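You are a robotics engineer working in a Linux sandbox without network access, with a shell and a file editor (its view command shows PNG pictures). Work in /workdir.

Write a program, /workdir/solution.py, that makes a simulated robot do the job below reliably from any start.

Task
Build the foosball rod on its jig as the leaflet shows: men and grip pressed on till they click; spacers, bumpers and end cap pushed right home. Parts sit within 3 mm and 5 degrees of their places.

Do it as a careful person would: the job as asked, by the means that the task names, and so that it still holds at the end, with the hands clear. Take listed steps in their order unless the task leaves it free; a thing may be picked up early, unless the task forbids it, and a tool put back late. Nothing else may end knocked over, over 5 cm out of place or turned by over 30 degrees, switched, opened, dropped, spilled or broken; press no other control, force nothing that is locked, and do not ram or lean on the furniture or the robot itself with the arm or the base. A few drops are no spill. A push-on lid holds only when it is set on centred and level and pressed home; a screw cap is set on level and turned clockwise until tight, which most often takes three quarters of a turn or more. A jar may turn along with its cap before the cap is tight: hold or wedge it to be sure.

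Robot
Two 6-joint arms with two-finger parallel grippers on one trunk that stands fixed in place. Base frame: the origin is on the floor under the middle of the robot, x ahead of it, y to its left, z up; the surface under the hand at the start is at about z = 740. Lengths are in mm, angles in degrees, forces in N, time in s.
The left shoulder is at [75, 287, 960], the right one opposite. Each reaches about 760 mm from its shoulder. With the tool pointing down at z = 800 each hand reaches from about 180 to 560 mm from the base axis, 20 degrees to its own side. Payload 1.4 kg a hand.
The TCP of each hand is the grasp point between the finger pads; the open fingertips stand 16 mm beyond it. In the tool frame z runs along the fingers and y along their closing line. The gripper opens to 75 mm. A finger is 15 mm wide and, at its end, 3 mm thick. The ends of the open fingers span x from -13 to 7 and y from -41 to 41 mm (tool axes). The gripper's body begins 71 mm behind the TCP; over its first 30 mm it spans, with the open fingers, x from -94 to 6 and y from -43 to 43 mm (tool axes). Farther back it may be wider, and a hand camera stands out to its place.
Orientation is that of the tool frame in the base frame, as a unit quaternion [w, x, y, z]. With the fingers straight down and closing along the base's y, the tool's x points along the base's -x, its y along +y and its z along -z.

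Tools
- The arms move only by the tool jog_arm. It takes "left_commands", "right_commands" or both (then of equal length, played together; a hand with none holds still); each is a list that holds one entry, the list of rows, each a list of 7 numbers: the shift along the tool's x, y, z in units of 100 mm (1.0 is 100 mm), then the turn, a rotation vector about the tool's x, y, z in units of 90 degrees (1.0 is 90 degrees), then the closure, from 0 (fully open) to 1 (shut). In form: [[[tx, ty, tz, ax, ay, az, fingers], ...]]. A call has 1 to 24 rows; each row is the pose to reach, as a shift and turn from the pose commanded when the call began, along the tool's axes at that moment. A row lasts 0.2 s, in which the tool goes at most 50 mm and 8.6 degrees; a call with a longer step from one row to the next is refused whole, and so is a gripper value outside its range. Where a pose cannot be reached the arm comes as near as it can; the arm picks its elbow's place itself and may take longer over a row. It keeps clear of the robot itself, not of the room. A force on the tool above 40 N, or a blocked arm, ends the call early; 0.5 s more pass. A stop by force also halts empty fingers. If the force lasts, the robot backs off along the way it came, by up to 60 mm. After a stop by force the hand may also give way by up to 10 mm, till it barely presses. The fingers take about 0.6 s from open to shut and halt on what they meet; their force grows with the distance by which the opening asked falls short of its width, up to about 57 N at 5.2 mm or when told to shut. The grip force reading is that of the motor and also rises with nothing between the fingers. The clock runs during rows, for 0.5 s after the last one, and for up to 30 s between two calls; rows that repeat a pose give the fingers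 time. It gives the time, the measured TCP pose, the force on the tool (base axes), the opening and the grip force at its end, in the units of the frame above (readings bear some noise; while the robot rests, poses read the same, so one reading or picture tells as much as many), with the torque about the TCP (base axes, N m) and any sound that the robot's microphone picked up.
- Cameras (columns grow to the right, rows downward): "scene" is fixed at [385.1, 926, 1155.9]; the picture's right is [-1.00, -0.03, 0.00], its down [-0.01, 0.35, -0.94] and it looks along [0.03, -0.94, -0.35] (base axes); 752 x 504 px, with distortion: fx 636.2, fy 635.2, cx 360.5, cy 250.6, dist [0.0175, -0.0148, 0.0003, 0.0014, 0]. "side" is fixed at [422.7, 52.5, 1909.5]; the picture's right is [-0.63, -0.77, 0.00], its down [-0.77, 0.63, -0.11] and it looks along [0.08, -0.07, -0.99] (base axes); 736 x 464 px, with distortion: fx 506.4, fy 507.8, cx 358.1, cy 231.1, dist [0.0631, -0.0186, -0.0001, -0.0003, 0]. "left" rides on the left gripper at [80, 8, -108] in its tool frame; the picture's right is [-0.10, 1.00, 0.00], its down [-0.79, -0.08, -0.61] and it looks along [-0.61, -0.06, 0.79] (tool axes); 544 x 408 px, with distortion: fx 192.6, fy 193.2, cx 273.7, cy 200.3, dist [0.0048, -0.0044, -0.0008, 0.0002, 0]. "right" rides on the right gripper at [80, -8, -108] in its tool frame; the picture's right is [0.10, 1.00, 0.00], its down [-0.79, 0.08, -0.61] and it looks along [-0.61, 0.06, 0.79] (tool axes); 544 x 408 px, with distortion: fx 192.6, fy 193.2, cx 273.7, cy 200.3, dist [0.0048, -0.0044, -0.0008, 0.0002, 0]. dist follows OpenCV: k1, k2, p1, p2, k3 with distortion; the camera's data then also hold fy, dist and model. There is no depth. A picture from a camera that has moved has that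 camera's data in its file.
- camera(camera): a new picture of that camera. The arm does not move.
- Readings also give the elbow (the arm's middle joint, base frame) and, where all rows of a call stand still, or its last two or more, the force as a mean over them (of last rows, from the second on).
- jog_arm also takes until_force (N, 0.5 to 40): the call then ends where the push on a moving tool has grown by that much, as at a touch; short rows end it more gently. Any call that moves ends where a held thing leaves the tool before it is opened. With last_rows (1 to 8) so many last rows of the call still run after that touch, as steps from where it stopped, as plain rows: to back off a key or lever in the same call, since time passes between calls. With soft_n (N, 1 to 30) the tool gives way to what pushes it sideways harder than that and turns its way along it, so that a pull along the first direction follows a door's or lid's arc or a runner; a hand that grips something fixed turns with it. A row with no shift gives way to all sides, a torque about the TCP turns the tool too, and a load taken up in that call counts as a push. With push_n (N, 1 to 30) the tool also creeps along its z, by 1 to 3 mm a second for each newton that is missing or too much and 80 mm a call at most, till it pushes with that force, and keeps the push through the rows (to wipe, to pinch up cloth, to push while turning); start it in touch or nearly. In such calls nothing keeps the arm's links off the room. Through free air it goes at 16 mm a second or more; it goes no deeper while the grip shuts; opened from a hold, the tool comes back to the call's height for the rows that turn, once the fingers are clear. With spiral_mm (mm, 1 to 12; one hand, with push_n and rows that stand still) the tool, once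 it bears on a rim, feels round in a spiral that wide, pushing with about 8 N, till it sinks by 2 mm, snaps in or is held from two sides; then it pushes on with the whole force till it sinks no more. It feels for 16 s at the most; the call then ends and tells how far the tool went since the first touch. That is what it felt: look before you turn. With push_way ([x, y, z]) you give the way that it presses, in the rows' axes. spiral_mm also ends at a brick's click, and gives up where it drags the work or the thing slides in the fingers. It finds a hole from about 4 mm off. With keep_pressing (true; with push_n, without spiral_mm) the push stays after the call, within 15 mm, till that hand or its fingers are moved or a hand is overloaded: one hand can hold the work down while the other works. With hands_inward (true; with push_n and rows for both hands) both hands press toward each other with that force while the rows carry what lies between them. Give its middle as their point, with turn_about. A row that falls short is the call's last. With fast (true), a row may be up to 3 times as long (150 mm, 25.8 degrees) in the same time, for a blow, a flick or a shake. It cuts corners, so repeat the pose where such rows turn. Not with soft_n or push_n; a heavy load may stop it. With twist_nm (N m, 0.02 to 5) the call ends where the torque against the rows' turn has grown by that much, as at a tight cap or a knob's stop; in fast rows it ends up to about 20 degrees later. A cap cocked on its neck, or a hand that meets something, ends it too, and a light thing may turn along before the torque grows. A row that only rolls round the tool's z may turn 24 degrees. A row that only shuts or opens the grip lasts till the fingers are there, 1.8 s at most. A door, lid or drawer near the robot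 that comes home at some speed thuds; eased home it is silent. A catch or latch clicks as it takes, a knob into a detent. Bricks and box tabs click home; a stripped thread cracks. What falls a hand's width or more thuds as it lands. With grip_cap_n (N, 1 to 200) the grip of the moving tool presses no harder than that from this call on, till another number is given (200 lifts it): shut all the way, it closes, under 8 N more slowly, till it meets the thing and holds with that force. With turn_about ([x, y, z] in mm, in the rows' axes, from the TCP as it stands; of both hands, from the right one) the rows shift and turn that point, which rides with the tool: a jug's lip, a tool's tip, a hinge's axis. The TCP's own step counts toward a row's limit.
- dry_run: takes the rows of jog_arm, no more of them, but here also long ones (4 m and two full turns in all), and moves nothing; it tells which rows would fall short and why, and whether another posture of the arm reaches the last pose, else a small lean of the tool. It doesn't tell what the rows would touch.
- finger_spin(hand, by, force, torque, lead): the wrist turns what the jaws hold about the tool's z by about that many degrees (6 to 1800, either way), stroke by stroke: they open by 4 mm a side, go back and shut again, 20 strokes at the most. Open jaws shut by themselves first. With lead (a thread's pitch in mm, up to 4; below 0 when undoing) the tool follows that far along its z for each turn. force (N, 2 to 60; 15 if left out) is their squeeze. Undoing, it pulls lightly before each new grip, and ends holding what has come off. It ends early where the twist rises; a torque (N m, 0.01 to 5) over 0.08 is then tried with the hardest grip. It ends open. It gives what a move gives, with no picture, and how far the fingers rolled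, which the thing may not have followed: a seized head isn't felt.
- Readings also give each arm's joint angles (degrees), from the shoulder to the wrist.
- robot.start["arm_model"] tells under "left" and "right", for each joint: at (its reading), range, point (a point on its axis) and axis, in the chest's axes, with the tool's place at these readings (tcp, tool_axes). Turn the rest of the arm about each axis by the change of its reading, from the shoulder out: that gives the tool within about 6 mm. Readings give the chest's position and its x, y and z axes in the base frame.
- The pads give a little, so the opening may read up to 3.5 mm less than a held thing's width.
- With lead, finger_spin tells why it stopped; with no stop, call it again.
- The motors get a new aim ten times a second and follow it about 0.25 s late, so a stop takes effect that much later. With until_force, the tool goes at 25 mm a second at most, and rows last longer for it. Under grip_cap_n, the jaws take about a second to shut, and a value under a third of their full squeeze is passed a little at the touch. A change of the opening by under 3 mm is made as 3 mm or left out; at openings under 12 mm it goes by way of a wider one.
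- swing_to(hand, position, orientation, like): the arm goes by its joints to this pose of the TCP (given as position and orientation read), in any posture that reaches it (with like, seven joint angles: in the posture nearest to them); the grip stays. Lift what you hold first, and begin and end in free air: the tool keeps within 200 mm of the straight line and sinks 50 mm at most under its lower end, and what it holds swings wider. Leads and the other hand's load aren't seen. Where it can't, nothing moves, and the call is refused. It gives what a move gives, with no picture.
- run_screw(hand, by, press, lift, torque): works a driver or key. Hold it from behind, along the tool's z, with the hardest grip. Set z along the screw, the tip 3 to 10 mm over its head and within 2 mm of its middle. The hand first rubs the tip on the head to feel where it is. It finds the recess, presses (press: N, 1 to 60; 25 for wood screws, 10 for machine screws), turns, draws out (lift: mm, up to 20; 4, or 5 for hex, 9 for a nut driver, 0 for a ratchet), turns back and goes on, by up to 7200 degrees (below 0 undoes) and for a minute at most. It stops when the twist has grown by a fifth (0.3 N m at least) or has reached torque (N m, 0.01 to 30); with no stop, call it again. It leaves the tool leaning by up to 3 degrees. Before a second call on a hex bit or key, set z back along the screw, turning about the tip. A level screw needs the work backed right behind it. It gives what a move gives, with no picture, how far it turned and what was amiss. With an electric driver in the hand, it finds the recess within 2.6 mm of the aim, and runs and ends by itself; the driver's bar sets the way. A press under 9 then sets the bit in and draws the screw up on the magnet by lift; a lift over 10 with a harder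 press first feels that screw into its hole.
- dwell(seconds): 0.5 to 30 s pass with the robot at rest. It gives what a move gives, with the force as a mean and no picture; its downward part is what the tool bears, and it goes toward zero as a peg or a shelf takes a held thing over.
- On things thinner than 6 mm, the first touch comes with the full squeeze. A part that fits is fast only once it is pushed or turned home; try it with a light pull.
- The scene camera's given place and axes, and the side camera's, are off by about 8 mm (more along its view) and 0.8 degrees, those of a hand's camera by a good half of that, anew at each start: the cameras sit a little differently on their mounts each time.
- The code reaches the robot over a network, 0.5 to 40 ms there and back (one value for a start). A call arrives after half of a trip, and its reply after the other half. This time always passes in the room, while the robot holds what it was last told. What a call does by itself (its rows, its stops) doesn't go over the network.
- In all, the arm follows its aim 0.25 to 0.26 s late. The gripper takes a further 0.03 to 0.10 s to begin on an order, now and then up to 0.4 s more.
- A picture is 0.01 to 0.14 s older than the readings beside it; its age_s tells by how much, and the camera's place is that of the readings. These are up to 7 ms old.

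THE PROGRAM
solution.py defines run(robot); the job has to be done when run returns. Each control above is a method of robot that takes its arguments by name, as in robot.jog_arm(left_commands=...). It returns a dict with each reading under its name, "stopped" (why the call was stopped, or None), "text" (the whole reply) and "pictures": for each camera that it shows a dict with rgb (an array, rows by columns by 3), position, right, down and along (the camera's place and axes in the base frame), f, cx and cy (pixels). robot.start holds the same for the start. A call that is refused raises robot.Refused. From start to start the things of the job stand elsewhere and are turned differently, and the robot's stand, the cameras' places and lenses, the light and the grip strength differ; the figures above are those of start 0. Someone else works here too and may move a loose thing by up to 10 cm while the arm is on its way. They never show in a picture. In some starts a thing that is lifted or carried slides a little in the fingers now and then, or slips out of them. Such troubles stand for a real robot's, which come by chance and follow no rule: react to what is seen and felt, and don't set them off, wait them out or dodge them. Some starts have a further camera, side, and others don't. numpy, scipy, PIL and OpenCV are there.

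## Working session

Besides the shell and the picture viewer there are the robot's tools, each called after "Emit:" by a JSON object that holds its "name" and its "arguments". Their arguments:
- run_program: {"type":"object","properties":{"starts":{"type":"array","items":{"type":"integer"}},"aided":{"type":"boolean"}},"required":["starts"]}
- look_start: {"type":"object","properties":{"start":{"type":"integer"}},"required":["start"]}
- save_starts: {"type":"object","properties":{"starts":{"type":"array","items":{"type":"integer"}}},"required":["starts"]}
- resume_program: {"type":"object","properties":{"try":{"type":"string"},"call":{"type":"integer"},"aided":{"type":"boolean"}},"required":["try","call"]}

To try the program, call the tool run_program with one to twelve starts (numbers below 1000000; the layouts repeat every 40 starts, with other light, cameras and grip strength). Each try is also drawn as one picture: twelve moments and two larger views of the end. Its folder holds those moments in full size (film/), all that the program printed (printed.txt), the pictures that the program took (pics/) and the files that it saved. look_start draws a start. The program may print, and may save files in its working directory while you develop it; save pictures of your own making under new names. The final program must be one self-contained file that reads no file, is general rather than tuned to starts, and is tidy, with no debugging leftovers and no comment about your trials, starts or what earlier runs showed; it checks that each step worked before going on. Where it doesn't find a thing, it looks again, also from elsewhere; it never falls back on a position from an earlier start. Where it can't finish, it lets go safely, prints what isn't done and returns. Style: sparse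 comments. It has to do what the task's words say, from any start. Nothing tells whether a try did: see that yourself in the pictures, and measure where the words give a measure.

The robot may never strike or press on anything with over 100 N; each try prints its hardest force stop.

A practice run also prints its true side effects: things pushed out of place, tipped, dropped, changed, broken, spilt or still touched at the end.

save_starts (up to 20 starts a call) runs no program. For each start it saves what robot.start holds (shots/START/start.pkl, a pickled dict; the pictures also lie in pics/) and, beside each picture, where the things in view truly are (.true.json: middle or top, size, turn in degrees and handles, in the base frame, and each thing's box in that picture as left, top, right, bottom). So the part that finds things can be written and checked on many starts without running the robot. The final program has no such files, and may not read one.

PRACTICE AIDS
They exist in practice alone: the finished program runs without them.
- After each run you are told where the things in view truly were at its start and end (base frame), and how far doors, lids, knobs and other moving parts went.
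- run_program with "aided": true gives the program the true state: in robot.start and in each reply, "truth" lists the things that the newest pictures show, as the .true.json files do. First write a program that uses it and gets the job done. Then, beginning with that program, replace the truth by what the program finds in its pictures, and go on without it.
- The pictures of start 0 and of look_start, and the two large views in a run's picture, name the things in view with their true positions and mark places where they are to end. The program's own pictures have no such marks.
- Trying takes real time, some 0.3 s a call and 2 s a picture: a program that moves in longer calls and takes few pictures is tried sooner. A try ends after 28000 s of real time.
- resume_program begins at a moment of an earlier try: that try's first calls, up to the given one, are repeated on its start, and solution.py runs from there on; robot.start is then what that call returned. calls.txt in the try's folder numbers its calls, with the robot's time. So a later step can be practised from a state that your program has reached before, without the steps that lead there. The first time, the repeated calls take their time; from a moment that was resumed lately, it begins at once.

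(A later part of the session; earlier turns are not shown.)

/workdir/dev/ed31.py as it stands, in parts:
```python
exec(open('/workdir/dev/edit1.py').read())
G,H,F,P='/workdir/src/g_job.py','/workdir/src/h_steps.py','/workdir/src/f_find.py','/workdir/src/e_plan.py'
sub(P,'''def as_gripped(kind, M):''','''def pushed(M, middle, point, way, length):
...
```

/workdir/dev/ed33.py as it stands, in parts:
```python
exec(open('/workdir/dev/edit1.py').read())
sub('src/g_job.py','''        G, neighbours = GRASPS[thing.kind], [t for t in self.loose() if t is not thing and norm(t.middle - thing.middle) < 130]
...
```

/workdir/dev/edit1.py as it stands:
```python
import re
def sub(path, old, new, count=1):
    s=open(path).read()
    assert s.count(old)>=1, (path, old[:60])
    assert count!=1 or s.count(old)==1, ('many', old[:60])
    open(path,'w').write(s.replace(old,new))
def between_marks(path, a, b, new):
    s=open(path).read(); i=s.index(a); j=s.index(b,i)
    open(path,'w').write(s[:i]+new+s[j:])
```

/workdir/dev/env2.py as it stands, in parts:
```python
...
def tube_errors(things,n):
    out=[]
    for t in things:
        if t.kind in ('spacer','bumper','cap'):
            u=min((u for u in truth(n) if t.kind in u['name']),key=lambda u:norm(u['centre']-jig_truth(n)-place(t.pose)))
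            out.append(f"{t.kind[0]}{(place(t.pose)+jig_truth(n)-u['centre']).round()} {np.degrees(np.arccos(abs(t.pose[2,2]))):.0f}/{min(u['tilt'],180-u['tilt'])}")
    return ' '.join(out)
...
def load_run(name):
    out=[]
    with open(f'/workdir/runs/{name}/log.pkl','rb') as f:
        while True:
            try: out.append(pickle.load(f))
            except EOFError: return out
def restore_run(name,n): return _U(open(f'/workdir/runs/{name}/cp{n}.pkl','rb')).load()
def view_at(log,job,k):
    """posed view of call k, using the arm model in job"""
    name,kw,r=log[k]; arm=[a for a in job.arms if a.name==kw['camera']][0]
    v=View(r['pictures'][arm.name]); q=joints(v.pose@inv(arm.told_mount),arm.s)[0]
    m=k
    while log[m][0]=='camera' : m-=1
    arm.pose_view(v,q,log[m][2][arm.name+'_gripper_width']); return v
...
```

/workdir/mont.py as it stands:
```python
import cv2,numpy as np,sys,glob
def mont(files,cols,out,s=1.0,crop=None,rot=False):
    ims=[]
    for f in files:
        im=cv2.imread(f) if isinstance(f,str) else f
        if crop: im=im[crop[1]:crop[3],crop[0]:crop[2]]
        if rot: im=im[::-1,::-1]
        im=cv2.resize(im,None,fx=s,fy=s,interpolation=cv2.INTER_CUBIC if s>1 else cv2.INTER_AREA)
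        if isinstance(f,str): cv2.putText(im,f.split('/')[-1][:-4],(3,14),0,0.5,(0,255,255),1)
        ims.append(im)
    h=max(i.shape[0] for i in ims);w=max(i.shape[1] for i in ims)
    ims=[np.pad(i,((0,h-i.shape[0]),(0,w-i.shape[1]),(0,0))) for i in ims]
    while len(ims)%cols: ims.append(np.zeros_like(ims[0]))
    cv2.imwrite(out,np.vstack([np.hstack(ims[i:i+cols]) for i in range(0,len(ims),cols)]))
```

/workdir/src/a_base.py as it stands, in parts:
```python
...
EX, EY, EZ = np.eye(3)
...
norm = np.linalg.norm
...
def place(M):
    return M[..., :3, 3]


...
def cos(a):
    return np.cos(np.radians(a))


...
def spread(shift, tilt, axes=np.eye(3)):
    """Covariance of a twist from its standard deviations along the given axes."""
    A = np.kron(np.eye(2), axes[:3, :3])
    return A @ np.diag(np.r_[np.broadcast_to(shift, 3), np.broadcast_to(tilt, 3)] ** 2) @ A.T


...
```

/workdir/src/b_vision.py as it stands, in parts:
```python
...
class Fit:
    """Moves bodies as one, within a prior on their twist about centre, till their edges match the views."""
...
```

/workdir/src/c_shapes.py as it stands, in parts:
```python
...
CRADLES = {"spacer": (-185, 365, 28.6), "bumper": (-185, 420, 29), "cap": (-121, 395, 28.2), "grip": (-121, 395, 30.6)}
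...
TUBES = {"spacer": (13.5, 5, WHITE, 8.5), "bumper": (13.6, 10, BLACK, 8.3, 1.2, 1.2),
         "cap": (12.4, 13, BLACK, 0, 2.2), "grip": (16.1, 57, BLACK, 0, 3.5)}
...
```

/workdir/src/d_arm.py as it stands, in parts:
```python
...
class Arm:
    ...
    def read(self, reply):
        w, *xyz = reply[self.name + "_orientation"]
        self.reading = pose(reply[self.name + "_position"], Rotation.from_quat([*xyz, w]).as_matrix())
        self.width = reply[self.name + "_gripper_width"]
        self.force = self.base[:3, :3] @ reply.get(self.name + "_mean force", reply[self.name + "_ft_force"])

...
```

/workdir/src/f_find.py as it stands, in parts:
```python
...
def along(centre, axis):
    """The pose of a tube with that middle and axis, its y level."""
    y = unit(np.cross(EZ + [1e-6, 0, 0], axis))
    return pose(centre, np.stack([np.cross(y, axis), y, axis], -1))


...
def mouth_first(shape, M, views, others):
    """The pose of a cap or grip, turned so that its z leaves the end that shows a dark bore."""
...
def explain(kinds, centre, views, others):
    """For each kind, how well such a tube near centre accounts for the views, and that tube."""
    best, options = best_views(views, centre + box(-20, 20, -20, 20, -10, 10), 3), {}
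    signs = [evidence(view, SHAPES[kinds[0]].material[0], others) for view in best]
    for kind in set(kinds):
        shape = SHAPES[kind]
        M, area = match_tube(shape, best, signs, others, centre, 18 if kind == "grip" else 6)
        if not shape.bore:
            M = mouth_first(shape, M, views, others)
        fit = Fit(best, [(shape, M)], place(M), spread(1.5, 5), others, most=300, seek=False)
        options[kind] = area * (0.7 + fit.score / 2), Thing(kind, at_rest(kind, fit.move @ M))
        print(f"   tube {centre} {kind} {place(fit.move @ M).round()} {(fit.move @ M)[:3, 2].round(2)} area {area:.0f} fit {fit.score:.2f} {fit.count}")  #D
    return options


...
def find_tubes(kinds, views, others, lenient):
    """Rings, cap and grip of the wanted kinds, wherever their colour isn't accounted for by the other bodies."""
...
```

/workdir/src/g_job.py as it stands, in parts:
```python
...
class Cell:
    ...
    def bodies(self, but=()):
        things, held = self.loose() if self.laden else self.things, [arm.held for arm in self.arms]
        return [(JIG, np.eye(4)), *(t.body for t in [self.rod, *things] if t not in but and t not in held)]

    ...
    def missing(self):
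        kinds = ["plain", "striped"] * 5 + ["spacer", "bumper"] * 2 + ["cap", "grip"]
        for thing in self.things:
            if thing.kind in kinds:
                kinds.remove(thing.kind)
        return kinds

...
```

```bash
cd /workdir; cat > dev/t42.py <<'EOF'
exec(open('/workdir/dev/env2.py').read())
_p=print
def print(*a,**k): pass
# re-run the tube finder on the survey views of whole runs
for name in sys.argv[1:]:
    n=int(name.split('start')[1]); log=load_run(name)
    cps=sorted(int(os.path.basename(f)[2:-4]) for f in glob.glob(f'/workdir/runs/{name}/cp*.pkl'))
    job=restore_run(name,cps[0])
    ks=[k for k in range(1,cps[0]+1) if log[k][0]=='camera']
    views=[view_at(log,job,k) for k in ks]
    old=[t for t in job.things if t.kind in TUBES]
    job.things=[t for t in job.things if t.kind not in TUBES]
    new=find_tubes(job.missing(),views,job.bodies(),False)
    _p(name,len(ks),'\n  old',tube_errors(old,n),'\n  new',tube_errors(new,n),[place(t.pose).round() for t in new if t.kind=='grip'],flush=True)
EOF
ls runs | grep -E "^03[2-4]" | tr '\n' ' '; (OMP_NUM_THREADS=1 python3 dev/t42.py $(ls runs | grep -E "^034") > v/o1.txt 2>&1 &) ; OMP_NUM_THREADS=1 python3 dev/t42.py $(ls runs | grep -E "^033|^032" | head -14) > v/o2.txt 2>&1; sleep 5; cat v/o1.txt v/o2.txt
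```

```text
032_start102 032_start103 032_start104 032_start105 032_start106 032_start107 032_start108 032_start109 032_start116 032_start122 032_start123 032_start124 033_start0 033_start1 034_start128 034_start129 034_start130 034_start131 034_start132 034_start134 034_start135 034_start137 034_start139 034_start142 034_start143 034_start145 034_start128 12 
  old s[-0. -0. -0.] 90/90 s[-0.  1. -1.] 0/0 c[0. 0. 0.] 90/90 b[-0.  0. -1.] 90/90 b[-0.  1. -0.] 90/90 
  new s[-0. -1. -0.] 90/90 s[-0.  0. -1.] 0/0 c[ 0. -0.  0.] 90/90 b[-0. -0. -1.] 90/90 b[-0.  0. -0.] 90/90 [array([-121., -395.,   31.])]
034_start129 12 
  old s[-0. -1. -0.] 90/90 s[-0.  0. -1.] 90/90 b[-0.  0.  0.] 90/90 c[0. 0. 0.] 90/90 b[-0.  0.  0.] 90/90 
  new s[-0. -1. -0.] 90/90 s[-0.  0. -1.] 90/90 b[-0.  1.  0.] 90/90 c[-0.  0.  0.] 90/90 b[-0.  0.  0.] 90/90 [array([-121., -395.,   31.])]
034_start130 12 
  old s[-0. -0. -0.] 90/90 s[-0.  0. -0.] 90/90 b[-0.  0.  0.] 90/90 c[0. 0. 0.] 90/90 b[-0. -1.  3.] 15/0 
  new s[ 0. -1. -0.] 90/90 s[-0.  0. -0.] 90/90 b[-0. -0.  0.] 90/90 c[0. 0. 0.] 90/90 b[-0.  0. -1.] 0/0 [array([-121., -395.,   31.])]
034_start131 12 
  old s[-0.  0. -1.] 90/90 s[-0. -0. -1.] 90/90 b[0. 0. 0.] 90/90 c[0. 0. 0.] 90/90 b[-0.  0.  0.] 90/90 
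  new s[-0.  0. -1.] 90/90 s[-0. -0. -1.] 90/90 b[0. 0. 0.] 90/90 c[0. 0. 0.] 90/90 b[-0.  0.  0.] 90/90 [array([-121., -395.,   31.])]
034_start132 12 
  old s[-0. -0. -1.] 90/90 s[-0. -0. -0.] 90/90 b[-0.  0.  0.] 90/90 b[0. 0. 0.] 90/90 c[0. 0. 0.] 90/90 
  new s[-0. -1. -1.] 90/90 s[-0. -0. -0.] 90/90 b[-0.  0.  0.] 90/90 b[-0. -0.  0.] 90/90 c[-0. -0.  0.] 90/90 [array([-120., -395.,   31.])]
034_start134 12 
  old s[-0. -0. -1.] 90/90 s[-0.  0. -0.] 90/90 c[0. 0. 0.] 90/90 b[-0.  0.  0.] 90/90 b[-0.  0.  0.] 90/90 
  new s[-0. -0. -1.] 90/90 s[-0.  0. -0.] 90/90 c[ 0. -0.  0.] 90/90 b[-0.  0.  0.] 90/90 b[-0.  0.  0.] 90/90 [array([-121., -395.,   31.])]
034_start135 12 
  old s[-0. -0. -0.] 90/90 s[-0. -0. -1.] 90/90 c[0. 0. 0.] 90/90 b[ 0.  0. -1.] 90/90 b[-0.  0.  0.] 90/90 
  new s[-0. -0. -0.] 90/90 s[-0. -0. -1.] 90/90 c[-0.  1.  0.] 90/90 b[-0.  0.  0.] 90/90 b[ 0.  1. -1.] 90/90 [array([-120., -394.,   31.])]
034_start137 12 
  old s[-0. -1. -0.] 90/90 s[ 0. -0. -0.] 90/90 c[ 0. -0.  0.] 90/90 b[0. 0. 0.] 90/90 b[ 0.  0. -1.] 41/39 
  new s[-0. -1. -0.] 90/90 s[-0. -0. -0.] 90/90 c[1. 1. 0.] 18/90 b[ 0. -0.  0.] 90/90 b[ 0.  0. -1.] 40/39 [array([-120., -395.,   31.])]
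034_start139 12 
  old s[-0. -0. -0.] 90/90 s[-0.  0. -0.] 90/90 b[-0.  0.  0.] 90/90 c[-1. -1. -0.] 90/90 b[-0.  0.  1.] 26/13 
  new s[ 0. -1. -0.] 90/90 s[-1. -0. -0.] 90/90 b[-0.  1.  0.] 90/90 c[-1.  0. -0.] 90/90 b[-1.  2. -4.] 27/13 [array([-120., -395.,   31.])]
034_start142 12 
  old s[-0. -0. -0.] 90/90 s[-1. -0. -1.] 90/90 b[-0.  0. -1.] 82/78 c[0. 0. 0.] 90/90 b[ 0.  0. -1.] 90/90 
  new s[-0. -0. -0.] 90/90 s[-1. -0. -1.] 90/90 b[-0.  0. -1.] 82/78 c[0. 0. 0.] 90/90 b[ 0.  0. -1.] 90/90 [array([-120., -395.,   31.])]
034_start143 12 
  old s[-0.  0. -0.] 90/89 s[-0.  1. -0.] 90/90 b[-0.  1.  0.] 90/90 b[-0.  1.  0.] 90/90 c[ 0. -0.  0.] 90/90 
  new s[-0. -0. -0.] 90/89 s[-0.  1. -0.] 90/90 b[0. 0. 0.] 90/90 b[-0.  0.  0.] 90/90 c[ 0. -0.  0.] 90/90 [array([-121., -394.,   31.])]
034_start145 12 
  old s[-0.  0. -0.] 90/90 s[-0. -0. -1.] 0/0 b[0. 0. 0.] 90/90 b[0. 0. 0.] 90/90 c[0. 0. 0.] 90/90 
  new s[-0.  0. -0.] 90/90 s[-0. -1. -1.] 0/0 b[1. 0. 0.] 90/90 b[0. 0. 0.] 90/90 c[ 0. -0.  0.] 90/90 [array([-121., -395.,   31.])]
032_start102 12 
  old s[-0. -0. -0.] 90/90 s[-1. -1. -1.] 90/90 c[-0.  0.  0.] 90/90 b[-0.  0. -1.] 82/78 b[ 0.  0. -1.] 90/90 
  new s[-0. -2. -0.] 90/90 s[-1. -0. -1.] 90/90 c[-0.  0.  0.] 90/90 b[-0.  0. -1.] 90/78 b[ 0.  0. -1.] 90/90 [array([-120., -395.,   31.])]
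032_start103 12 
  old s[-0.  0. -0.] 90/89 s[-0.  1. -0.] 90/90 b[-0.  0.  0.] 90/90 c[0. 0. 0.] 90/90 b[-0.  0.  0.] 90/90 
  new s[-1. -0. -0.] 90/89 s[-0.  1. -0.] 90/90 b[-0.  0.  0.] 90/90 c[0. 0. 0.] 90/90 b[-1.  0.  0.] 90/90 [array([-120., -395.,   31.])]
032_start104 15 
  old s[-0.  0. -0.] 90/90 s[ 0. -0.  4.] 90/90 b[-0.  1.  0.] 90/89 b[0. 0. 0.] 90/90 c[0. 0. 0.] 90/90 
  new s[-0.  0. -0.] 90/90 s[ 0. -0. -0.] 90/90 b[-0.  1.  0.] 90/89 b[-0.  1.  0.] 90/90 c[-0. -0.  0.] 90/90 [array([-121., -395.,   31.])]
032_start105 12 
  old s[-0. -0. -0.] 90/90 s[-0. -0. -1.] 0/0 b[-0.  0.  0.] 90/90 b[0. 0. 0.] 90/90 c[ 0. -0.  0.] 90/90 
  new s[-0.  0. -0.] 90/90 s[-0. -1. -1.] 0/0 b[-0.  1.  0.] 90/90 b[0. 0. 0.] 90/90 c[0. 0. 0.] 90/90 [array([-121., -395.,   31.])]
032_start106 12 
  old s[-1. -0. -1.] 90/90 s[-0. -0. -0.] 90/90 b[0. 0. 0.] 90/90 c[0. 0. 0.] 90/90 b[0. 0. 0.] 90/90 
  new s[-1.  0. -1.] 90/90 s[-0. -0. -0.] 90/90 b[0. 0. 0.] 90/90 c[ 0. -0.  0.] 90/90 b[0. 0. 0.] 90/90 [array([-119., -393.,   19.])]
032_start107 15 
  old s[-0. -0. -0.] 90/90 s[-0. -0. -0.] 90/90 c[-0.  0. -0.] 90/90 b[ 0.  0. -0.] 90/90 b[-1.  3.  2.] 34/13 
  new s[-0. -1. -0.] 90/90 s[-0. -0. -0.] 90/90 c[-1. -0. -0.] 90/90 b[ 0.  0. -0.] 90/90 b[-1.  2.  2.] 33/13 [array([-121., -395.,   31.])]
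032_start108 12 
  old s[-0.  0. -0.] 90/90 s[-0. -0. -0.] 90/90 c[-0.  0.  0.] 90/90 b[-1.  0. -1.] 90/90 b[ 0.  0. -1.] 19/20 
  new s[-0.  0. -0.] 90/90 s[-0. -0. -0.] 90/90 c[-0. -0.  0.] 90/90 b[-1.  0. -1.] 90/90 b[ 0.  0. -1.] 18/20 [array([-123., -391.,   28.])]
032_start109 12 
  old s[-0.  0. -0.] 90/90 s[-0. -0. -0.] 90/90 b[ 0. -0.  1.] 75/76 b[-0.  0.  0.] 90/90 c[0. 0. 0.] 90/90 
  new s[-0. -0. -0.] 90/90 s[-0. -0. -0.] 90/90 b[ 0. -0.  1.] 75/76 b[-0.  0.  0.] 90/90 c[-0. -0.  0.] 90/90 [array([-121., -395.,   31.])]
032_start116 15 
  old s[ 0.  0. -1.] 90/90 s[-0. -0. -0.] 51/47 b[-0.  0.  0.] 90/90 b[0. 1. 0.] 90/90 c[-0.  0.  0.] 90/90 
  new s[ 0.  0. -1.] 90/90 s[ 0.  0. -0.] 51/47 b[0. 1. 0.] 90/90 b[0. 0. 0.] 90/90 c[0. 1. 0.] 90/90 [array([-120., -395.,   31.])]
032_start122 12 
  old s[ 0. -0. -0.] 90/90 s[-1. -0. -1.] 0/0 c[ 0. -0.  0.] 90/90 b[ 0. -0. -1.] 90/90 b[-0.  0. -1.] 90/90 
  new s[ 0. -1. -0.] 90/90 s[-1.  1. -1.] 0/0 c[-0.  0.  0.] 90/90 b[-0.  0. -1.] 90/90 b[-0. -0. -1.] 90/90 [array([-121., -395.,   31.])]
032_start123 14 
  old s[-0. -1. -0.] 90/90 s[-0.  0. -0.] 90/90 b[0. 1. 0.] 90/90 c[0. 0. 0.] 90/90 b[ 0.  1. -1.] 90/90 
  new s[ 1. -1. -0.] 90/90 s[-0.  0. -0.] 90/90 b[0. 1. 0.] 90/90 c[1. 1. 0.] 21/90 b[ 1.  0. -1.] 90/90 [array([-120., -395.,   31.])]
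032_start124 12 
  old s[-0. -0. -0.] 90/90 s[-0. -2.  0.] 82/90 b[ 0. -0. -0.] 42/37 b[ 1.  0. -1.] 81/80 c[ 0. -0.  0.] 90/90 
  new s[-1. -0. -0.] 90/90 s[-0. -1.  0.] 82/90 b[ 0. -0. -0.] 40/37 b[-0. -0. -1.] 90/80 c[-0. -0.  0.] 90/90 [array([-120., -394.,   31.])]
Traceback (most recent call last):
  File "/workdir/dev/t42.py", line 8, in <module>
    job=restore_run(name,cps[0])
                         ~~~^^^
IndexError: list index out of range
```

```bash
cd /workdir; sed -e "s#/workdir/dev/env2.py').read())#/workdir/dev/env2.py').read().replace('/workdir/src/','/workdir/src_bak_034/'))#" dev/t42.py > dev/t43.py; (OMP_NUM_THREADS=1 python3 dev/t43.py $(ls runs | grep -E "^034") > v/o1.txt 2>&1 &) ; OMP_NUM_THREADS=1 python3 dev/t43.py $(ls runs | grep -E "^032") > v/o2.txt 2>&1; sleep 5; cat v/o1.txt v/o2.txt | grep -v old | paste - - | cut -c1-140; cat src/b_vision.py
```

```text
034_start128 12 	  new s[-0. -1. -0.] 90/90 s[-0.  0. -1.] 0/0 c[ 0. -0.  0.] 90/90 b[-0. -0. -1.] 90/90 b[-0.  0. -0.] 90/90 [array([-120.,
034_start129 12 	  new s[-0. -1. -0.] 90/90 s[-0.  0. -1.] 90/90 b[-0.  1.  0.] 90/90 c[-0.  0.  0.] 90/90 b[-0.  0.  0.] 90/90 [array([-121
034_start130 12 	  new s[ 0. -1. -0.] 90/90 s[-0.  0. -0.] 90/90 b[-0. -0.  0.] 90/90 c[0. 0. 0.] 90/90 b[-0.  0. -1.] 0/0 [array([-121., -3
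034_start131 12 	  new s[-0.  0. -1.] 90/90 s[-0. -0. -1.] 90/90 b[0. 0. 0.] 90/90 c[0. 0. 0.] 90/90 b[-0.  0.  0.] 90/90 [array([-121., -39
034_start132 12 	  new s[-0. -1. -1.] 90/90 s[-0. -0. -0.] 90/90 b[-0.  0.  0.] 90/90 b[-0. -0.  0.] 90/90 c[-0. -0.  0.] 90/90 [array([-120
034_start134 12 	  new s[-0. -0. -1.] 90/90 s[-0. -0. -0.] 90/90 c[ 0. -0.  0.] 90/90 b[-0.  0.  0.] 90/90 b[-0.  0.  0.] 90/90 [array([-121
034_start135 12 	  new s[-0. -0. -0.] 90/90 s[-0. -0. -1.] 90/90 c[-0.  1.  0.] 90/90 b[-0.  0.  0.] 90/90 b[ 0.  1. -1.] 90/90 [array([-121
034_start137 12 	  new s[-0. -1. -0.] 90/90 s[-0. -0. -0.] 90/90 c[1. 1. 0.] 18/90 b[ 0. -0.  0.] 90/90 b[ 0.  0. -1.] 40/39 [array([-120., 
034_start139 12 	  new s[ 0. -1. -0.] 90/90 s[-0.  0. -0.] 90/90 b[-0.  1.  0.] 90/90 c[-1.  0. -0.] 90/90 b[-1.  2. -4.] 27/13 [array([-120
034_start142 12 	  new s[-0. -0. -0.] 90/90 s[-1. -0. -1.] 90/90 b[-0.  0. -1.] 82/78 c[0. 0. 0.] 90/90 b[ 0.  0. -1.] 90/90 [array([-120., 
034_start143 12 	  new s[-0. -0. -0.] 90/89 s[-0.  1. -0.] 90/90 b[0. 0. 0.] 90/90 b[-0.  0.  0.] 90/90 c[ 0. -0.  0.] 90/90 [array([-121., 
034_start145 12 	  new s[-0.  0. -0.] 90/90 s[-0. -1. -1.] 0/0 b[1. 0. 0.] 90/90 b[0. 0. 0.] 90/90 c[ 0. -0.  0.] 90/90 [array([-121., -395.
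032_start102 12 	  new s[-0. -2. -0.] 90/90 s[-1. -0. -1.] 90/90 c[-0.  0.  0.] 90/90 b[-0.  0. -1.] 90/78 b[ 0.  0. -1.] 90/90 [array([-120
032_start103 12 	  new s[-1. -0. -0.] 90/89 s[-0.  1. -0.] 90/90 b[-0.  0.  0.] 90/90 c[0. 0. 0.] 90/90 b[-1.  0.  0.] 90/90 [array([-120., 
032_start104 15 	  new s[-0.  0. -0.] 90/90 s[ 0. -0. -0.] 90/90 b[-0.  1.  0.] 90/89 b[-0.  1.  0.] 90/90 c[-0. -0.  0.] 90/90 [array([-121
032_start105 12 	  new s[-0.  0. -0.] 90/90 s[-0. -1. -1.] 0/0 b[-0.  1.  0.] 90/90 b[0. 0. 0.] 90/90 c[0. 0. 0.] 90/90 [array([-120., -395.
032_start106 12 	  new s[-1.  0. -1.] 90/90 s[-0.  0. -0.] 90/90 b[0. 0. 0.] 90/90 c[ 0. -0.  0.] 90/90 b[0. 0. 0.] 90/90 [array([-124., -39
032_start107 15 	  new s[-0. -1. -0.] 90/90 s[-0. -0. -0.] 90/90 c[-1. -0. -0.] 90/90 b[ 0.  0. -0.] 90/90 b[-1.  2.  2.] 33/13 [array([-120
032_start108 12 	  new s[-0.  0. -0.] 90/90 s[-0. -0. -0.] 90/90 c[-0. -0.  0.] 90/90 b[-1.  0. -1.] 90/90 b[ 0.  0. -1.] 18/20 [array([-123
032_start109 12 	  new s[-0. -0. -0.] 90/90 s[-0. -0. -0.] 90/90 b[ 0. -0.  1.] 75/76 b[-0.  0.  0.] 90/90 c[-0. -0.  0.] 90/90 [array([-121
032_start116 15 	  new s[ 0.  0. -1.] 90/90 s[ 0.  0. -0.] 51/47 b[0. 1. 0.] 90/90 b[0. 0. 0.] 90/90 c[0. 1. 0.] 90/90 [array([-120., -395.,
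032_start122 12 	  new s[ 0. -1. -0.] 90/90 s[-1.  1. -1.] 0/0 c[-0.  0.  0.] 90/90 b[-0.  0. -1.] 90/90 b[-0. -0. -1.] 90/90 [array([-121.,
032_start123 14 	  new s[ 0. -2. -0.] 90/90 s[-0.  0. -0.] 90/90 b[0. 1. 0.] 90/90 c[1. 1. 0.] 21/90 b[ 1.  0. -1.] 90/90 [array([-120., -39
032_start124 12 	  new s[-1. -0. -0.] 90/90 s[-0. -1.  0.] 82/90 b[ 0. -0. -0.] 40/37 b[-0. -0. -1.] 90/80 c[-0. -0.  0.] 90/90 [array([-120


# ---------------------------------------------------------------- shapes and their edges

TABLE, WOOD, RED, WHITE, BLACK, STEEL, FINGER = range(7)
CONTRASTS = (BLACK, FINGER), (WHITE,), (RED,), (STEEL,)
SWELL = np.array([0.4, 0.4, 0.3, 1.0])  # pixels by which blur and sheen may shift such edges


def box(x0, x1, y0, y1, z0, z1):
    return grid((x0, x1), (y0, y1), (z0, z1))


def circle(r, z, n=24):
    a = np.arange(n) * 360 / n
    return np.c_[r * cos(a), r * sin(a), np.full(n, float(z))]


def cylinder(r, z0, z1, n=24):
    return np.r_[circle(r, z0, n), circle(r, z1, n)]


class Shape:
    """Convex parts as (corners, material) and flat marks as (corners, normal, material)."""

    def __init__(self, parts, marks=(), step=1.5):
        corners, edges, self.planes = [], [], []
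        count = 0
        for points, _ in parts:
            hull = ConvexHull(points)
            n = hull.equations[:, :3]
            self.planes.append(hull.equations[np.unique(np.round(hull.equations, 3) + 0.0, axis=0, return_index=True)[1]])
            for i, (simplex, others) in enumerate(zip(hull.simplices, hull.neighbors)):
                for k, j in enumerate(others):
                    if j > i and n[i] @ n[j] < 0.9995:
                        edges.append((*(np.delete(simplex, k) + count), *n[i], *n[j], -1))
            corners.append(points)
            count += len(points)
        for points, normal, material in marks:
            edges += [(count + i, count + (i + 1) % len(points), *normal, *normal, material) for i in range(len(points))]
            corners.append(points)
            count += len(points)
        self.parts, self.material = zip(*parts)
        self.corners = np.vstack(corners)
        self.middles = np.array([(p.min(0) + p.max(0)) / 2 for p in self.parts])
        self.radii = np.array([norm(p - c, axis=1).max() for p, c in zip(self.parts, self.middles)])
        self.hull = self.corners[ConvexHull(self.corners).vertices]
        edges = np.array(edges)
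        a, b = self.corners[edges[:, :2].T.astype(int)]
        pieces = np.ceil(norm(b - a, axis=1) / step).astype(int)
        which = np.repeat(np.arange(len(edges)), pieces)
        share = np.concatenate([(np.arange(k) + 0.5) / k for k in pieces])[:, None]
        self.points, self.tangents = a[which] + share * (b - a)[which], unit(b - a)[which]
        self.lengths = (norm(b - a, axis=1) / pieces)[which]
        self.n1, self.n2, self.mark = edges[which, 2:5], edges[which, 5:8], edges[which, 8].astype(int)
        self.smooth = ((self.n1 * self.n2).sum(1) > 0.86) & (self.mark < 0)
        self.lot = np.arange(len(which)) * 0.618034 % 1


def cast(bodies, eye, rays):
    """Distance, material and normal of the first hit of each unit ray on (shape, pose) bodies."""
    best, material, normal = np.full(len(rays), np.inf), np.zeros(len(rays), int), np.tile(EZ, (len(rays), 1))
    for shape, M in bodies:
        start, local = (eye - place(M)) @ M[:3, :3], rays @ M[:3, :3]
        to = shape.middles - start
        near = (to ** 2).sum(1) - np.maximum(local @ to.T, 0) ** 2 < shape.radii ** 2
        for k in np.flatnonzero(near.any(0)):
            i, planes = np.flatnonzero(near[:, k]), shape.planes[k]
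            slope = local[i] @ planes[:, :3].T + 1e-12
            t = -(planes[:, :3] @ start + planes[:, 3]) / slope
            entries = np.where(slope < 0, t, -np.inf)
            entry = entries.max(1)
            hit = (entry > 0) & (entry < np.where(slope > 0, t, np.inf).min(1)) & (entry < best[i])
            i = i[hit]
            best[i], material[i], normal[i] = entry[hit], shape.material[k], planes[entries[hit].argmax(1), :3] @ M[:3, :3].T
    return best, material, normal


class View:
    """A picture with its lens, the camera's pose, the bodies in its way and the channels in which edges are sought."""

    def __init__(self, picture):
        self.rgb = picture["rgb"]
        self.f = np.array([picture["f"], picture.get("fy", picture["f"])])
        self.c = np.array([picture["cx"], picture["cy"]])
        self.dist = np.asarray(picture.get("dist", np.zeros(5)), float)
        u, _, v = np.linalg.svd(np.array([picture["right"], picture["down"], picture["along"]]).T)
        self.pose = pose(picture["position"], u @ v)
        self.size = np.array(self.rgb.shape[1::-1])
        self.hand = []
        r, g, b = np.moveaxis(cv2.GaussianBlur(self.rgb.astype(np.float32), (0, 0), 0.6), 2, 0)
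        self.light = (r + g + b) / 3
        level = np.percentile(self.light, 70)
        self.bright = np.log(self.light + 0.6 * level)
        self.red = (r - 1.6 * g + 0.6 * b) / (r + 0.15 * level)
        self.warm = (r - b) / (self.light + 0.4 * level)
        self.blue = np.log(b + 0.6 * level)
        gx, gy = (cv2.Sobel(self.bright, cv2.CV_32F, *d) / 8 for d in ((1, 0), (0, 1)))
        self.grain = [cv2.GaussianBlur(c / (gx * gx + gy * gy + 0.02 ** 2), (0, 0), 1.5) for c in (gx * gx - gy * gy, 2 * gx * gy)]

    @property
    def eye(self):
        return place(self.pose)

    def free(self):
        """1 at the pixels that the hand doesn't hide."""
        return 1 - cv2.dilate(self.outline(self.hand), np.ones((5, 5))).astype(np.float32)

    def project(self, points):
        p = (points - self.eye) @ self.pose[:3, :3]
        z = np.maximum(p[..., 2], 1e-3)
        x, y = np.clip(p[..., 0] / z, -2.5, 2.5), np.clip(p[..., 1] / z, -2.5, 2.5)
        k1, k2, p1, p2, k3 = self.dist
        s = np.minimum(x * x + y * y, 1.1 * ((self.size / self.f / 2) ** 2).sum())
        radial = 1 + s * (k1 + s * (k2 + s * k3))
        return np.stack([x * radial + 2 * p1 * x * y + p2 * (s + 2 * x * x),
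                         y * radial + 2 * p2 * x * y + p1 * (s + 2 * y * y)], -1) * self.f + self.c

    def rays(self, pixels):
        K = np.array([[self.f[0], 0, self.c[0]], [0, self.f[1], self.c[1]], [0, 0, 1]])
        xy = cv2.undistortPoints(np.asarray(pixels, float).reshape(-1, 1, 2), K, self.dist)[:, 0]
        return unit(np.c_[xy, np.ones(len(xy))]) @ self.pose[:3, :3].T

    def inside(self, pixels, margin=2):
        return ((pixels > margin) & (pixels < self.size - 1 - margin)).all(-1)

    def sample(self, channel, pixels):
        count = pixels.size // 2
        rows = np.resize(pixels.astype(np.float32), (count // 1024 + 1, 1024, 2))
        values = cv2.remap(channel, rows, None, cv2.INTER_LINEAR, borderMode=cv2.BORDER_REPLICATE)
        return values.ravel()[:count].reshape(pixels.shape[:-1])

    def lined_up(self, pixels, across):
        """From -1 to 1, how well the picture's lines at those pixels have the given normals."""
        u, v = np.moveaxis(across, -1, 0)
        a, b = (self.sample(channel, pixels) for channel in self.grain)
        return (a * (u * u - v * v) + b * 2 * u * v) * self.inside(pixels)

    def outline(self, bodies):
        """The pixels that the bodies cover."""
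        mask = np.zeros(self.rgb.shape[:2], np.uint8)
        for shape, M in bodies:
            for part in shape.parts:
                points = carry(M, part)
                if ((points - self.eye) @ self.pose[:3, 2]).min() > 1:
                    cv2.fillConvexPoly(mask, cv2.convexHull(np.round(self.project(points) * 8).astype(np.int32)), 1, shift=3)
        return mask


class Edges:
    """The visible edge points of some bodies, with the material on either side of each."""

    def __init__(self, view, bodies, others=(), spacing=2.5, most=900):
        eye, found = view.eye, []
        for shape, M in bodies:
            to_eye = carry(inv(M), eye) - shape.points
            a, b = (shape.n1 * to_eye).sum(1) > 0, (shape.n2 * to_eye).sum(1) > 0
            i = np.flatnonzero(np.where(shape.smooth, a != b, a | b))
            p = carry(M, shape.points[i])
            uv = view.project(p)
            along = view.project(p + 0.2 * shape.tangents[i] @ M[:3, :3].T) - uv
            size = norm(along, axis=1) * 5 * shape.lengths[i]
            keep = view.inside(uv) & ((p - eye) @ view.pose[:3, 2] > 15)
            found.append(np.c_[p, uv, unit(along), shape.lot[i] / (size + 1e-9), shape.mark[i]][keep])
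        found = np.vstack(found)
        found = found[found[:, 7] < 1 / spacing]
        found = found[np.argsort(found[:, 7])[:most * 4]]
        everything = [*bodies, *others, *view.hand]
        depth = norm(found[:, :3] - eye, axis=1)
        found = found[cast(everything, eye, unit(found[:, :3] - eye))[0] > depth - 0.35][:int(most * 1.5)]
        uv, across, mark = found[:, 3:5], found[:, [6, 5]] * [1, -1], found[:, 8].astype(int)
        sides, keep = np.zeros((len(found), 2), int), np.zeros(len(found), bool)
        if len(found):
            (t0, m0, n0), (t1, m1, n1) = (cast(everything, eye, view.rays(uv + s * across)) for s in (-0.8, 0.8))
            jump = np.abs(np.minimum(t0, 1e4) - np.minimum(t1, 1e4)) > 0.06 * norm(found[:, :3] - eye, axis=1)
            # Marks run anticlockwise round their normal, which tells the side they lie on.
            sides = np.c_[m0, np.where(mark >= 0, mark, m1)]
            keep = (m0 != m1) | ((n0 * n1).sum(1) < 0.85) | jump | (mark >= 0)
            keep &= ~np.isin(sides, (BLACK, FINGER)).all(1)
        keep &= np.cumsum(keep) <= most
        self.view, self.points, self.uv, self.across, self.sides = view, found[keep, :3], uv[keep], across[keep], sides[keep]

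    def slopes(self, centre):
        """Pixels that each point moves across its edge per unit of twist about centre."""
        view = self.view
        p = carry(inv(view.pose), self.points)
        n = self.across * view.f
        g = np.c_[n, -(n * p[:, :2]).sum(1) / p[:, 2]] / p[:, 2:] @ view.pose[:3, :3].T
        return np.c_[g, np.radians(np.cross(self.points - centre, g))]

    def swells(self):
        """Pixels that each point moves when the thing of each contrast looks a pixel fatter than it is."""
        side = np.stack([np.isin(self.sides, materials).astype(int) @ [1, -1] for materials in CONTRASTS], 1)
        return side * (np.cumsum(side != 0, 1) == 1)

    def strengths(self, offsets):
        """How much like its edge the picture is at each of the half-pixel offsets across it."""
        view = self.view
        t = np.r_[offsets[0] - 0.5, offsets, offsets[-1] + 0.5]
        pixels = self.uv[:, None] + t[:, None] * self.across[:, None]
        along = self.across[:, None, ::-1] * [1, -1]

        def rise(channel, rows):
            v = sum(view.sample(channel, pixels[rows] + k * along[rows]) for k in (-1, 0, 1)) / 3
            return v[:, 2:] - v[:, :-2]

        out = np.zeros((len(pixels), len(offsets)), np.float32)
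        sides = self.swells()
        for side, channel, scale in zip(sides.T, (view.bright, view.blue, view.red, view.warm), (0.07, -0.1, -0.05, 0.06)):
            rows = side != 0
            if rows.any():
                out[rows] = np.maximum(rise(channel, rows) * side[rows, None] / scale, 0)
        rows = ~sides.any(1)
        if rows.any():
            out[rows] = np.abs(rise(view.bright, rows)) / 0.035
        return out * view.inside(pixels[:, 1:-1], 0)


def peaks(edges, reach=4):
    """Offsets and weights of the edge-like peaks across each point, of no weight where there is none."""
    t = np.arange(-reach - 0.5, reach + 1, 0.5)
    s = np.vstack([e.strengths(t) for e in edges])
    a, b, c = s[:, :-2], s[:, 1:-1], s[:, 2:]
    top = (b > a) & (b >= c) & (b > 0.2)
    return t[1:-1] + 0.25 * (a - c) / np.minimum(a - 2 * b + c, -1e-6) * top, top * b ** 2 / (1 + b ** 1.5)


def search(edges, J, cov, rng):
    """The twist within the prior that lays most edge points on edges, by narrowing random trials."""
    some = rng.permutation(len(J))[:400]
    root = np.linalg.cholesky(cov + 1e-8 * np.eye(6))
    J = (J[some] @ root).astype(np.float32)
    wide = np.percentile(norm(J, axis=1), 80)
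    if wide < 0.7:
        return np.zeros(6)
    reach = min(np.ceil(3 * wide) + 2, 70)
    t = np.arange(-reach, reach + 0.5, 0.5)
    s = np.vstack([e.strengths(t) for e in edges])[some] ** 2
    s = s / (1 + s)
    s = s - ndimage.uniform_filter1d(s, 31, axis=1, mode="nearest") * 0.7
    rows = np.arange(len(s)) * len(t)
    trials, scale = rng.standard_normal((4000, 6)) * 1.2, 1.0
    for _ in range(9):
        scale *= 0.6
        blur = max(1.0, wide * scale * 0.6)
        smooth = ndimage.gaussian_filter1d(s, blur, axis=1, mode="constant").ravel() * blur ** 0.5
        at = np.clip((trials.astype(np.float32) @ J.T - t[0]) * 2 + 0.5, 0, len(t) - 1).astype(np.int32)
        best = trials[np.argsort(0.4 * (trials ** 2).sum(1) - smooth[at + rows].sum(1))[:40]]
        if wide * scale < 0.3:
            break
        a, b, c = best[rng.integers(40, size=(3, 1200))]
        trials = np.r_[best, a + (b - c) * 0.5 + rng.standard_normal((1200, 6)) * scale * 0.3]
    return root @ best[0]


class Fit:
    """Moves bodies as one, within a prior on their twist about centre, till their edges match the views."""

    def __init__(self, views, bodies, centre, cov, others=(), riders=(), most=900, seek=True):
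        rng = np.random.default_rng(0)
        prior = np.linalg.inv(cov + 1e-8 * np.eye(6))
        x, swell, info, left = np.zeros(6), np.zeros(4), prior, cov
        for stage in range(0 if seek else 2, 4):
            M = twist(x, centre)
            edges = [Edges(view, [(s, M @ P) for s, P in bodies], [*others, *((s, M @ P) for s, P in riders)], most=most)
                     for view in views]
            J = np.vstack([e.slopes(centre + x[:3]) for e in edges])
            self.count, self.score = len(J), 0.0
            if self.count < 12:
                break
            if stage < 2:
                x = x + search(edges, J, left, rng)
                left = np.linalg.inv(prior + J.T @ J / len(J) / 2.5 ** 2)
                continue
            offsets, weights = peaks(edges)
            J, d = np.c_[J, np.vstack([e.swells() for e in edges])], np.r_[np.zeros(6), swell]
            for sigma in (1.5, 1.2, 0.9, 0.7) if stage == 2 else (0.8, 0.6, 0.6):
                w = weights * np.exp(-0.5 * ((offsets - (J @ d)[:, None]) / sigma) ** 2)
                aim, w = (w * offsets).sum(1) / (w.sum(1) + 1e-9), w.sum(1) / (w.sum(1) + 0.35)
                # Neighbouring points err together, so many of them count for few.
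                k = w / (0.8 ** 2 + 0.002 * len(w))
                info = block_diag(prior, np.diag(SWELL ** -2)) + J.T @ (J * k[:, None])
                d = np.linalg.solve(info, J.T @ (k * aim) - np.r_[prior @ x, np.zeros(4)])
            x, swell, self.score = x + d[:6], d[6:], w.mean()
        self.x, self.move, self.cov = x, twist(x, centre), np.linalg.inv(info)[:6, :6]
        self.swell = swell  #D
        self.surprise = float(np.sqrt(x @ prior @ x))


def best_fit(views, bodies, centre, cov, others=(), most=500):
    """The better of a fit close to where the bodies are thought to be and one after a search."""
    return max((Fit(views, bodies, centre, cov * share, others, most=most) for share in (0.25, 1)), key=lambda fit: fit.score)
```

```bash
cd /workdir; cat > dev/ed34.py <<'EOF'
exec(open('/workdir/dev/edit1.py').read())
sub('src/f_find.py','''        if not shape.bore:
            M = mouth_first(shape, M, views, others)
        fit = Fit(best, [(shape, M)], place(M), spread(1.5, 5), others, most=300, seek=False)
''','''        # A stubby tube has much the same outline however it is turned, so one in a cradle is also tried as that would hold it.
        cradled = norm(np.abs(place(M)) - np.abs(CRADLES[kind])) < 6 and abs(M[1, 2]) < cos(15)
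        trials = [M, along(place(M), EY)] if cradled else [M]
        trials = [P if shape.bore else mouth_first(shape, P, views, others) for P in trials]
        fits = [(Fit(best, [(shape, P)], place(P), spread(1.5, 5), others, most=300, seek=False), P) for P in trials]
        if cradled: print("    cradled", kind, M[:3, 2].round(2), *(f"{f.score:.2f}" for f, _ in fits))  #D
        fit, M = max(fits, key=lambda f: f[0].score)
''')
EOF
python3 dev/ed34.py; sed -i 's/^def print(\*a,\*\*k): pass/def print(*a,**k):\n    if "cradled" in str(a[0]): _p(*a,**k)/' dev/t42.py; (OMP_NUM_THREADS=1 python3 dev/t42.py $(ls runs | grep -E "^034") > v/o1.txt 2>&1 &) ; OMP_NUM_THREADS=1 python3 dev/t42.py $(ls runs | grep -E "^032") > v/o2.txt 2>&1; sleep 5; cat v/o1.txt v/o2.txt | grep -v old | cut -c1-130
```

```text
034_start128 12 
  new s[-0. -1. -0.] 90/90 s[-0.  0. -1.] 0/0 c[ 0. -0.  0.] 90/90 b[-0. -0. -1.] 90/90 b[-0.  0. -0.] 90/90 [array([-121., -395.,
034_start129 12 
  new s[-0. -1. -0.] 90/90 s[-0.  0. -1.] 90/90 b[-0.  1.  0.] 90/90 c[-0.  0.  0.] 90/90 b[-0.  0.  0.] 90/90 [array([-121., -395
034_start130 12 
  new s[ 0. -1. -0.] 90/90 s[-0.  0. -0.] 90/90 b[-0. -0.  0.] 90/90 c[0. 0. 0.] 90/90 b[-0.  0. -1.] 0/0 [array([-121., -395.,   
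034_start131 12 
  new s[-0.  0. -1.] 90/90 s[-0. -0. -1.] 90/90 b[0. 0. 0.] 90/90 c[0. 0. 0.] 90/90 b[-0.  0.  0.] 90/90 [array([-121., -395.,   3
034_start132 12 
  new s[-0. -1. -1.] 90/90 s[-0. -0. -0.] 90/90 b[-0.  0.  0.] 90/90 b[-0. -0.  0.] 90/90 c[-0. -0.  0.] 90/90 [array([-120., -395
034_start134 12 
  new s[-0. -0. -1.] 90/90 s[-0.  0. -0.] 90/90 c[ 0. -0.  0.] 90/90 b[-0.  0.  0.] 90/90 b[-0.  0.  0.] 90/90 [array([-121., -395
034_start135 12 
  new s[-0. -0. -0.] 90/90 s[-0. -0. -1.] 90/90 c[-0.  1.  0.] 90/90 b[-0.  0.  0.] 90/90 b[ 0.  1. -1.] 90/90 [array([-120., -394
    cradled cap [-0.32  0.01  0.95] 0.40 0.64
034_start137 12 
  new s[-0. -1. -0.] 90/90 s[-0. -0. -0.] 90/90 c[-0. -0.  0.] 90/90 b[ 0. -0.  0.] 90/90 b[ 0.  0. -1.] 40/39 [array([-120., -395
034_start139 12 
  new s[ 0. -1. -0.] 90/90 s[-1. -0. -0.] 90/90 b[-0.  1.  0.] 90/90 c[-1.  0. -0.] 90/90 b[-1.  2. -4.] 27/13 [array([-120., -395
034_start142 12 
  new s[-0. -0. -0.] 90/90 s[-1. -0. -1.] 90/90 b[-0.  0. -1.] 82/78 c[0. 0. 0.] 90/90 b[ 0.  0. -1.] 90/90 [array([-120., -395., 
034_start143 12 
  new s[-0. -0. -0.] 90/89 s[-0.  1. -0.] 90/90 b[0. 0. 0.] 90/90 b[-0.  0.  0.] 90/90 c[ 0. -0.  0.] 90/90 [array([-121., -394., 
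034_start145 12 
  new s[-0.  0. -0.] 90/90 s[-0. -1. -1.] 0/0 b[1. 0. 0.] 90/90 b[0. 0. 0.] 90/90 c[ 0. -0.  0.] 90/90 [array([-121., -395.,   31.
032_start102 12 
  new s[-0. -2. -0.] 90/90 s[-1. -0. -1.] 90/90 c[-0.  0.  0.] 90/90 b[-0.  0. -1.] 90/78 b[ 0.  0. -1.] 90/90 [array([-120., -395
032_start103 12 
  new s[-1. -0. -0.] 90/89 s[-0.  1. -0.] 90/90 b[-0.  0.  0.] 90/90 c[0. 0. 0.] 90/90 b[-1.  0.  0.] 90/90 [array([-120., -395., 
032_start104 15 
  new s[-0.  0. -0.] 90/90 s[ 0. -0. -0.] 90/90 b[-0.  1.  0.] 90/89 b[-0.  1.  0.] 90/90 c[-0. -0.  0.] 90/90 [array([-121., -395
032_start105 12 
  new s[-0.  0. -0.] 90/90 s[-0. -1. -1.] 0/0 b[-0.  1.  0.] 90/90 b[0. 0. 0.] 90/90 c[0. 0. 0.] 90/90 [array([-121., -395.,   31.
032_start106 12 
  new s[-1.  0. -1.] 90/90 s[-0. -0. -0.] 90/90 b[0. 0. 0.] 90/90 c[ 0. -0.  0.] 90/90 b[0. 0. 0.] 90/90 [array([-119., -393.,   1
032_start107 15 
  new s[-0. -1. -0.] 90/90 s[-0. -0. -0.] 90/90 c[-1. -0. -0.] 90/90 b[ 0.  0. -0.] 90/90 b[-1.  2.  2.] 33/13 [array([-121., -395
032_start108 12 
  new s[-0.  0. -0.] 90/90 s[-0. -0. -0.] 90/90 c[-0. -0.  0.] 90/90 b[-1.  0. -1.] 90/90 b[ 0.  0. -1.] 18/20 [array([-123., -391
032_start109 12 
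  new s[-0. -0. -0.] 90/90 s[-0. -0. -0.] 90/90 b[ 0. -0.  1.] 75/76 b[-0.  0.  0.] 90/90 c[-0. -0.  0.] 90/90 [array([-121., -395
032_start116 15 
  new s[ 0.  0. -1.] 90/90 s[ 0.  0. -0.] 51/47 b[0. 1. 0.] 90/90 b[0. 0. 0.] 90/90 c[0. 1. 0.] 90/90 [array([-120., -395.,   31.]
032_start122 12 
  new s[ 0. -1. -0.] 90/90 s[-1.  1. -1.] 0/0 c[-0.  0.  0.] 90/90 b[-0.  0. -1.] 90/90 b[-0. -0. -1.] 90/90 [array([-121., -395.,
    cradled cap [-0.35  0.05  0.93] 0.42 0.63
032_start123 14 
  new s[ 1. -1. -0.] 90/90 s[-0.  0. -0.] 90/90 b[0. 1. 0.] 90/90 c[-0.  0.  0.] 90/90 b[ 1.  0. -1.] 90/90 [array([-120., -395., 
032_start124 12 
  new s[-1. -0. -0.] 90/90 s[-0. -1.  0.] 82/90 b[ 0. -0. -0.] 40/37 b[-0. -0. -1.] 90/80 c[-0. -0.  0.] 90/90 [array([-120., -394
```

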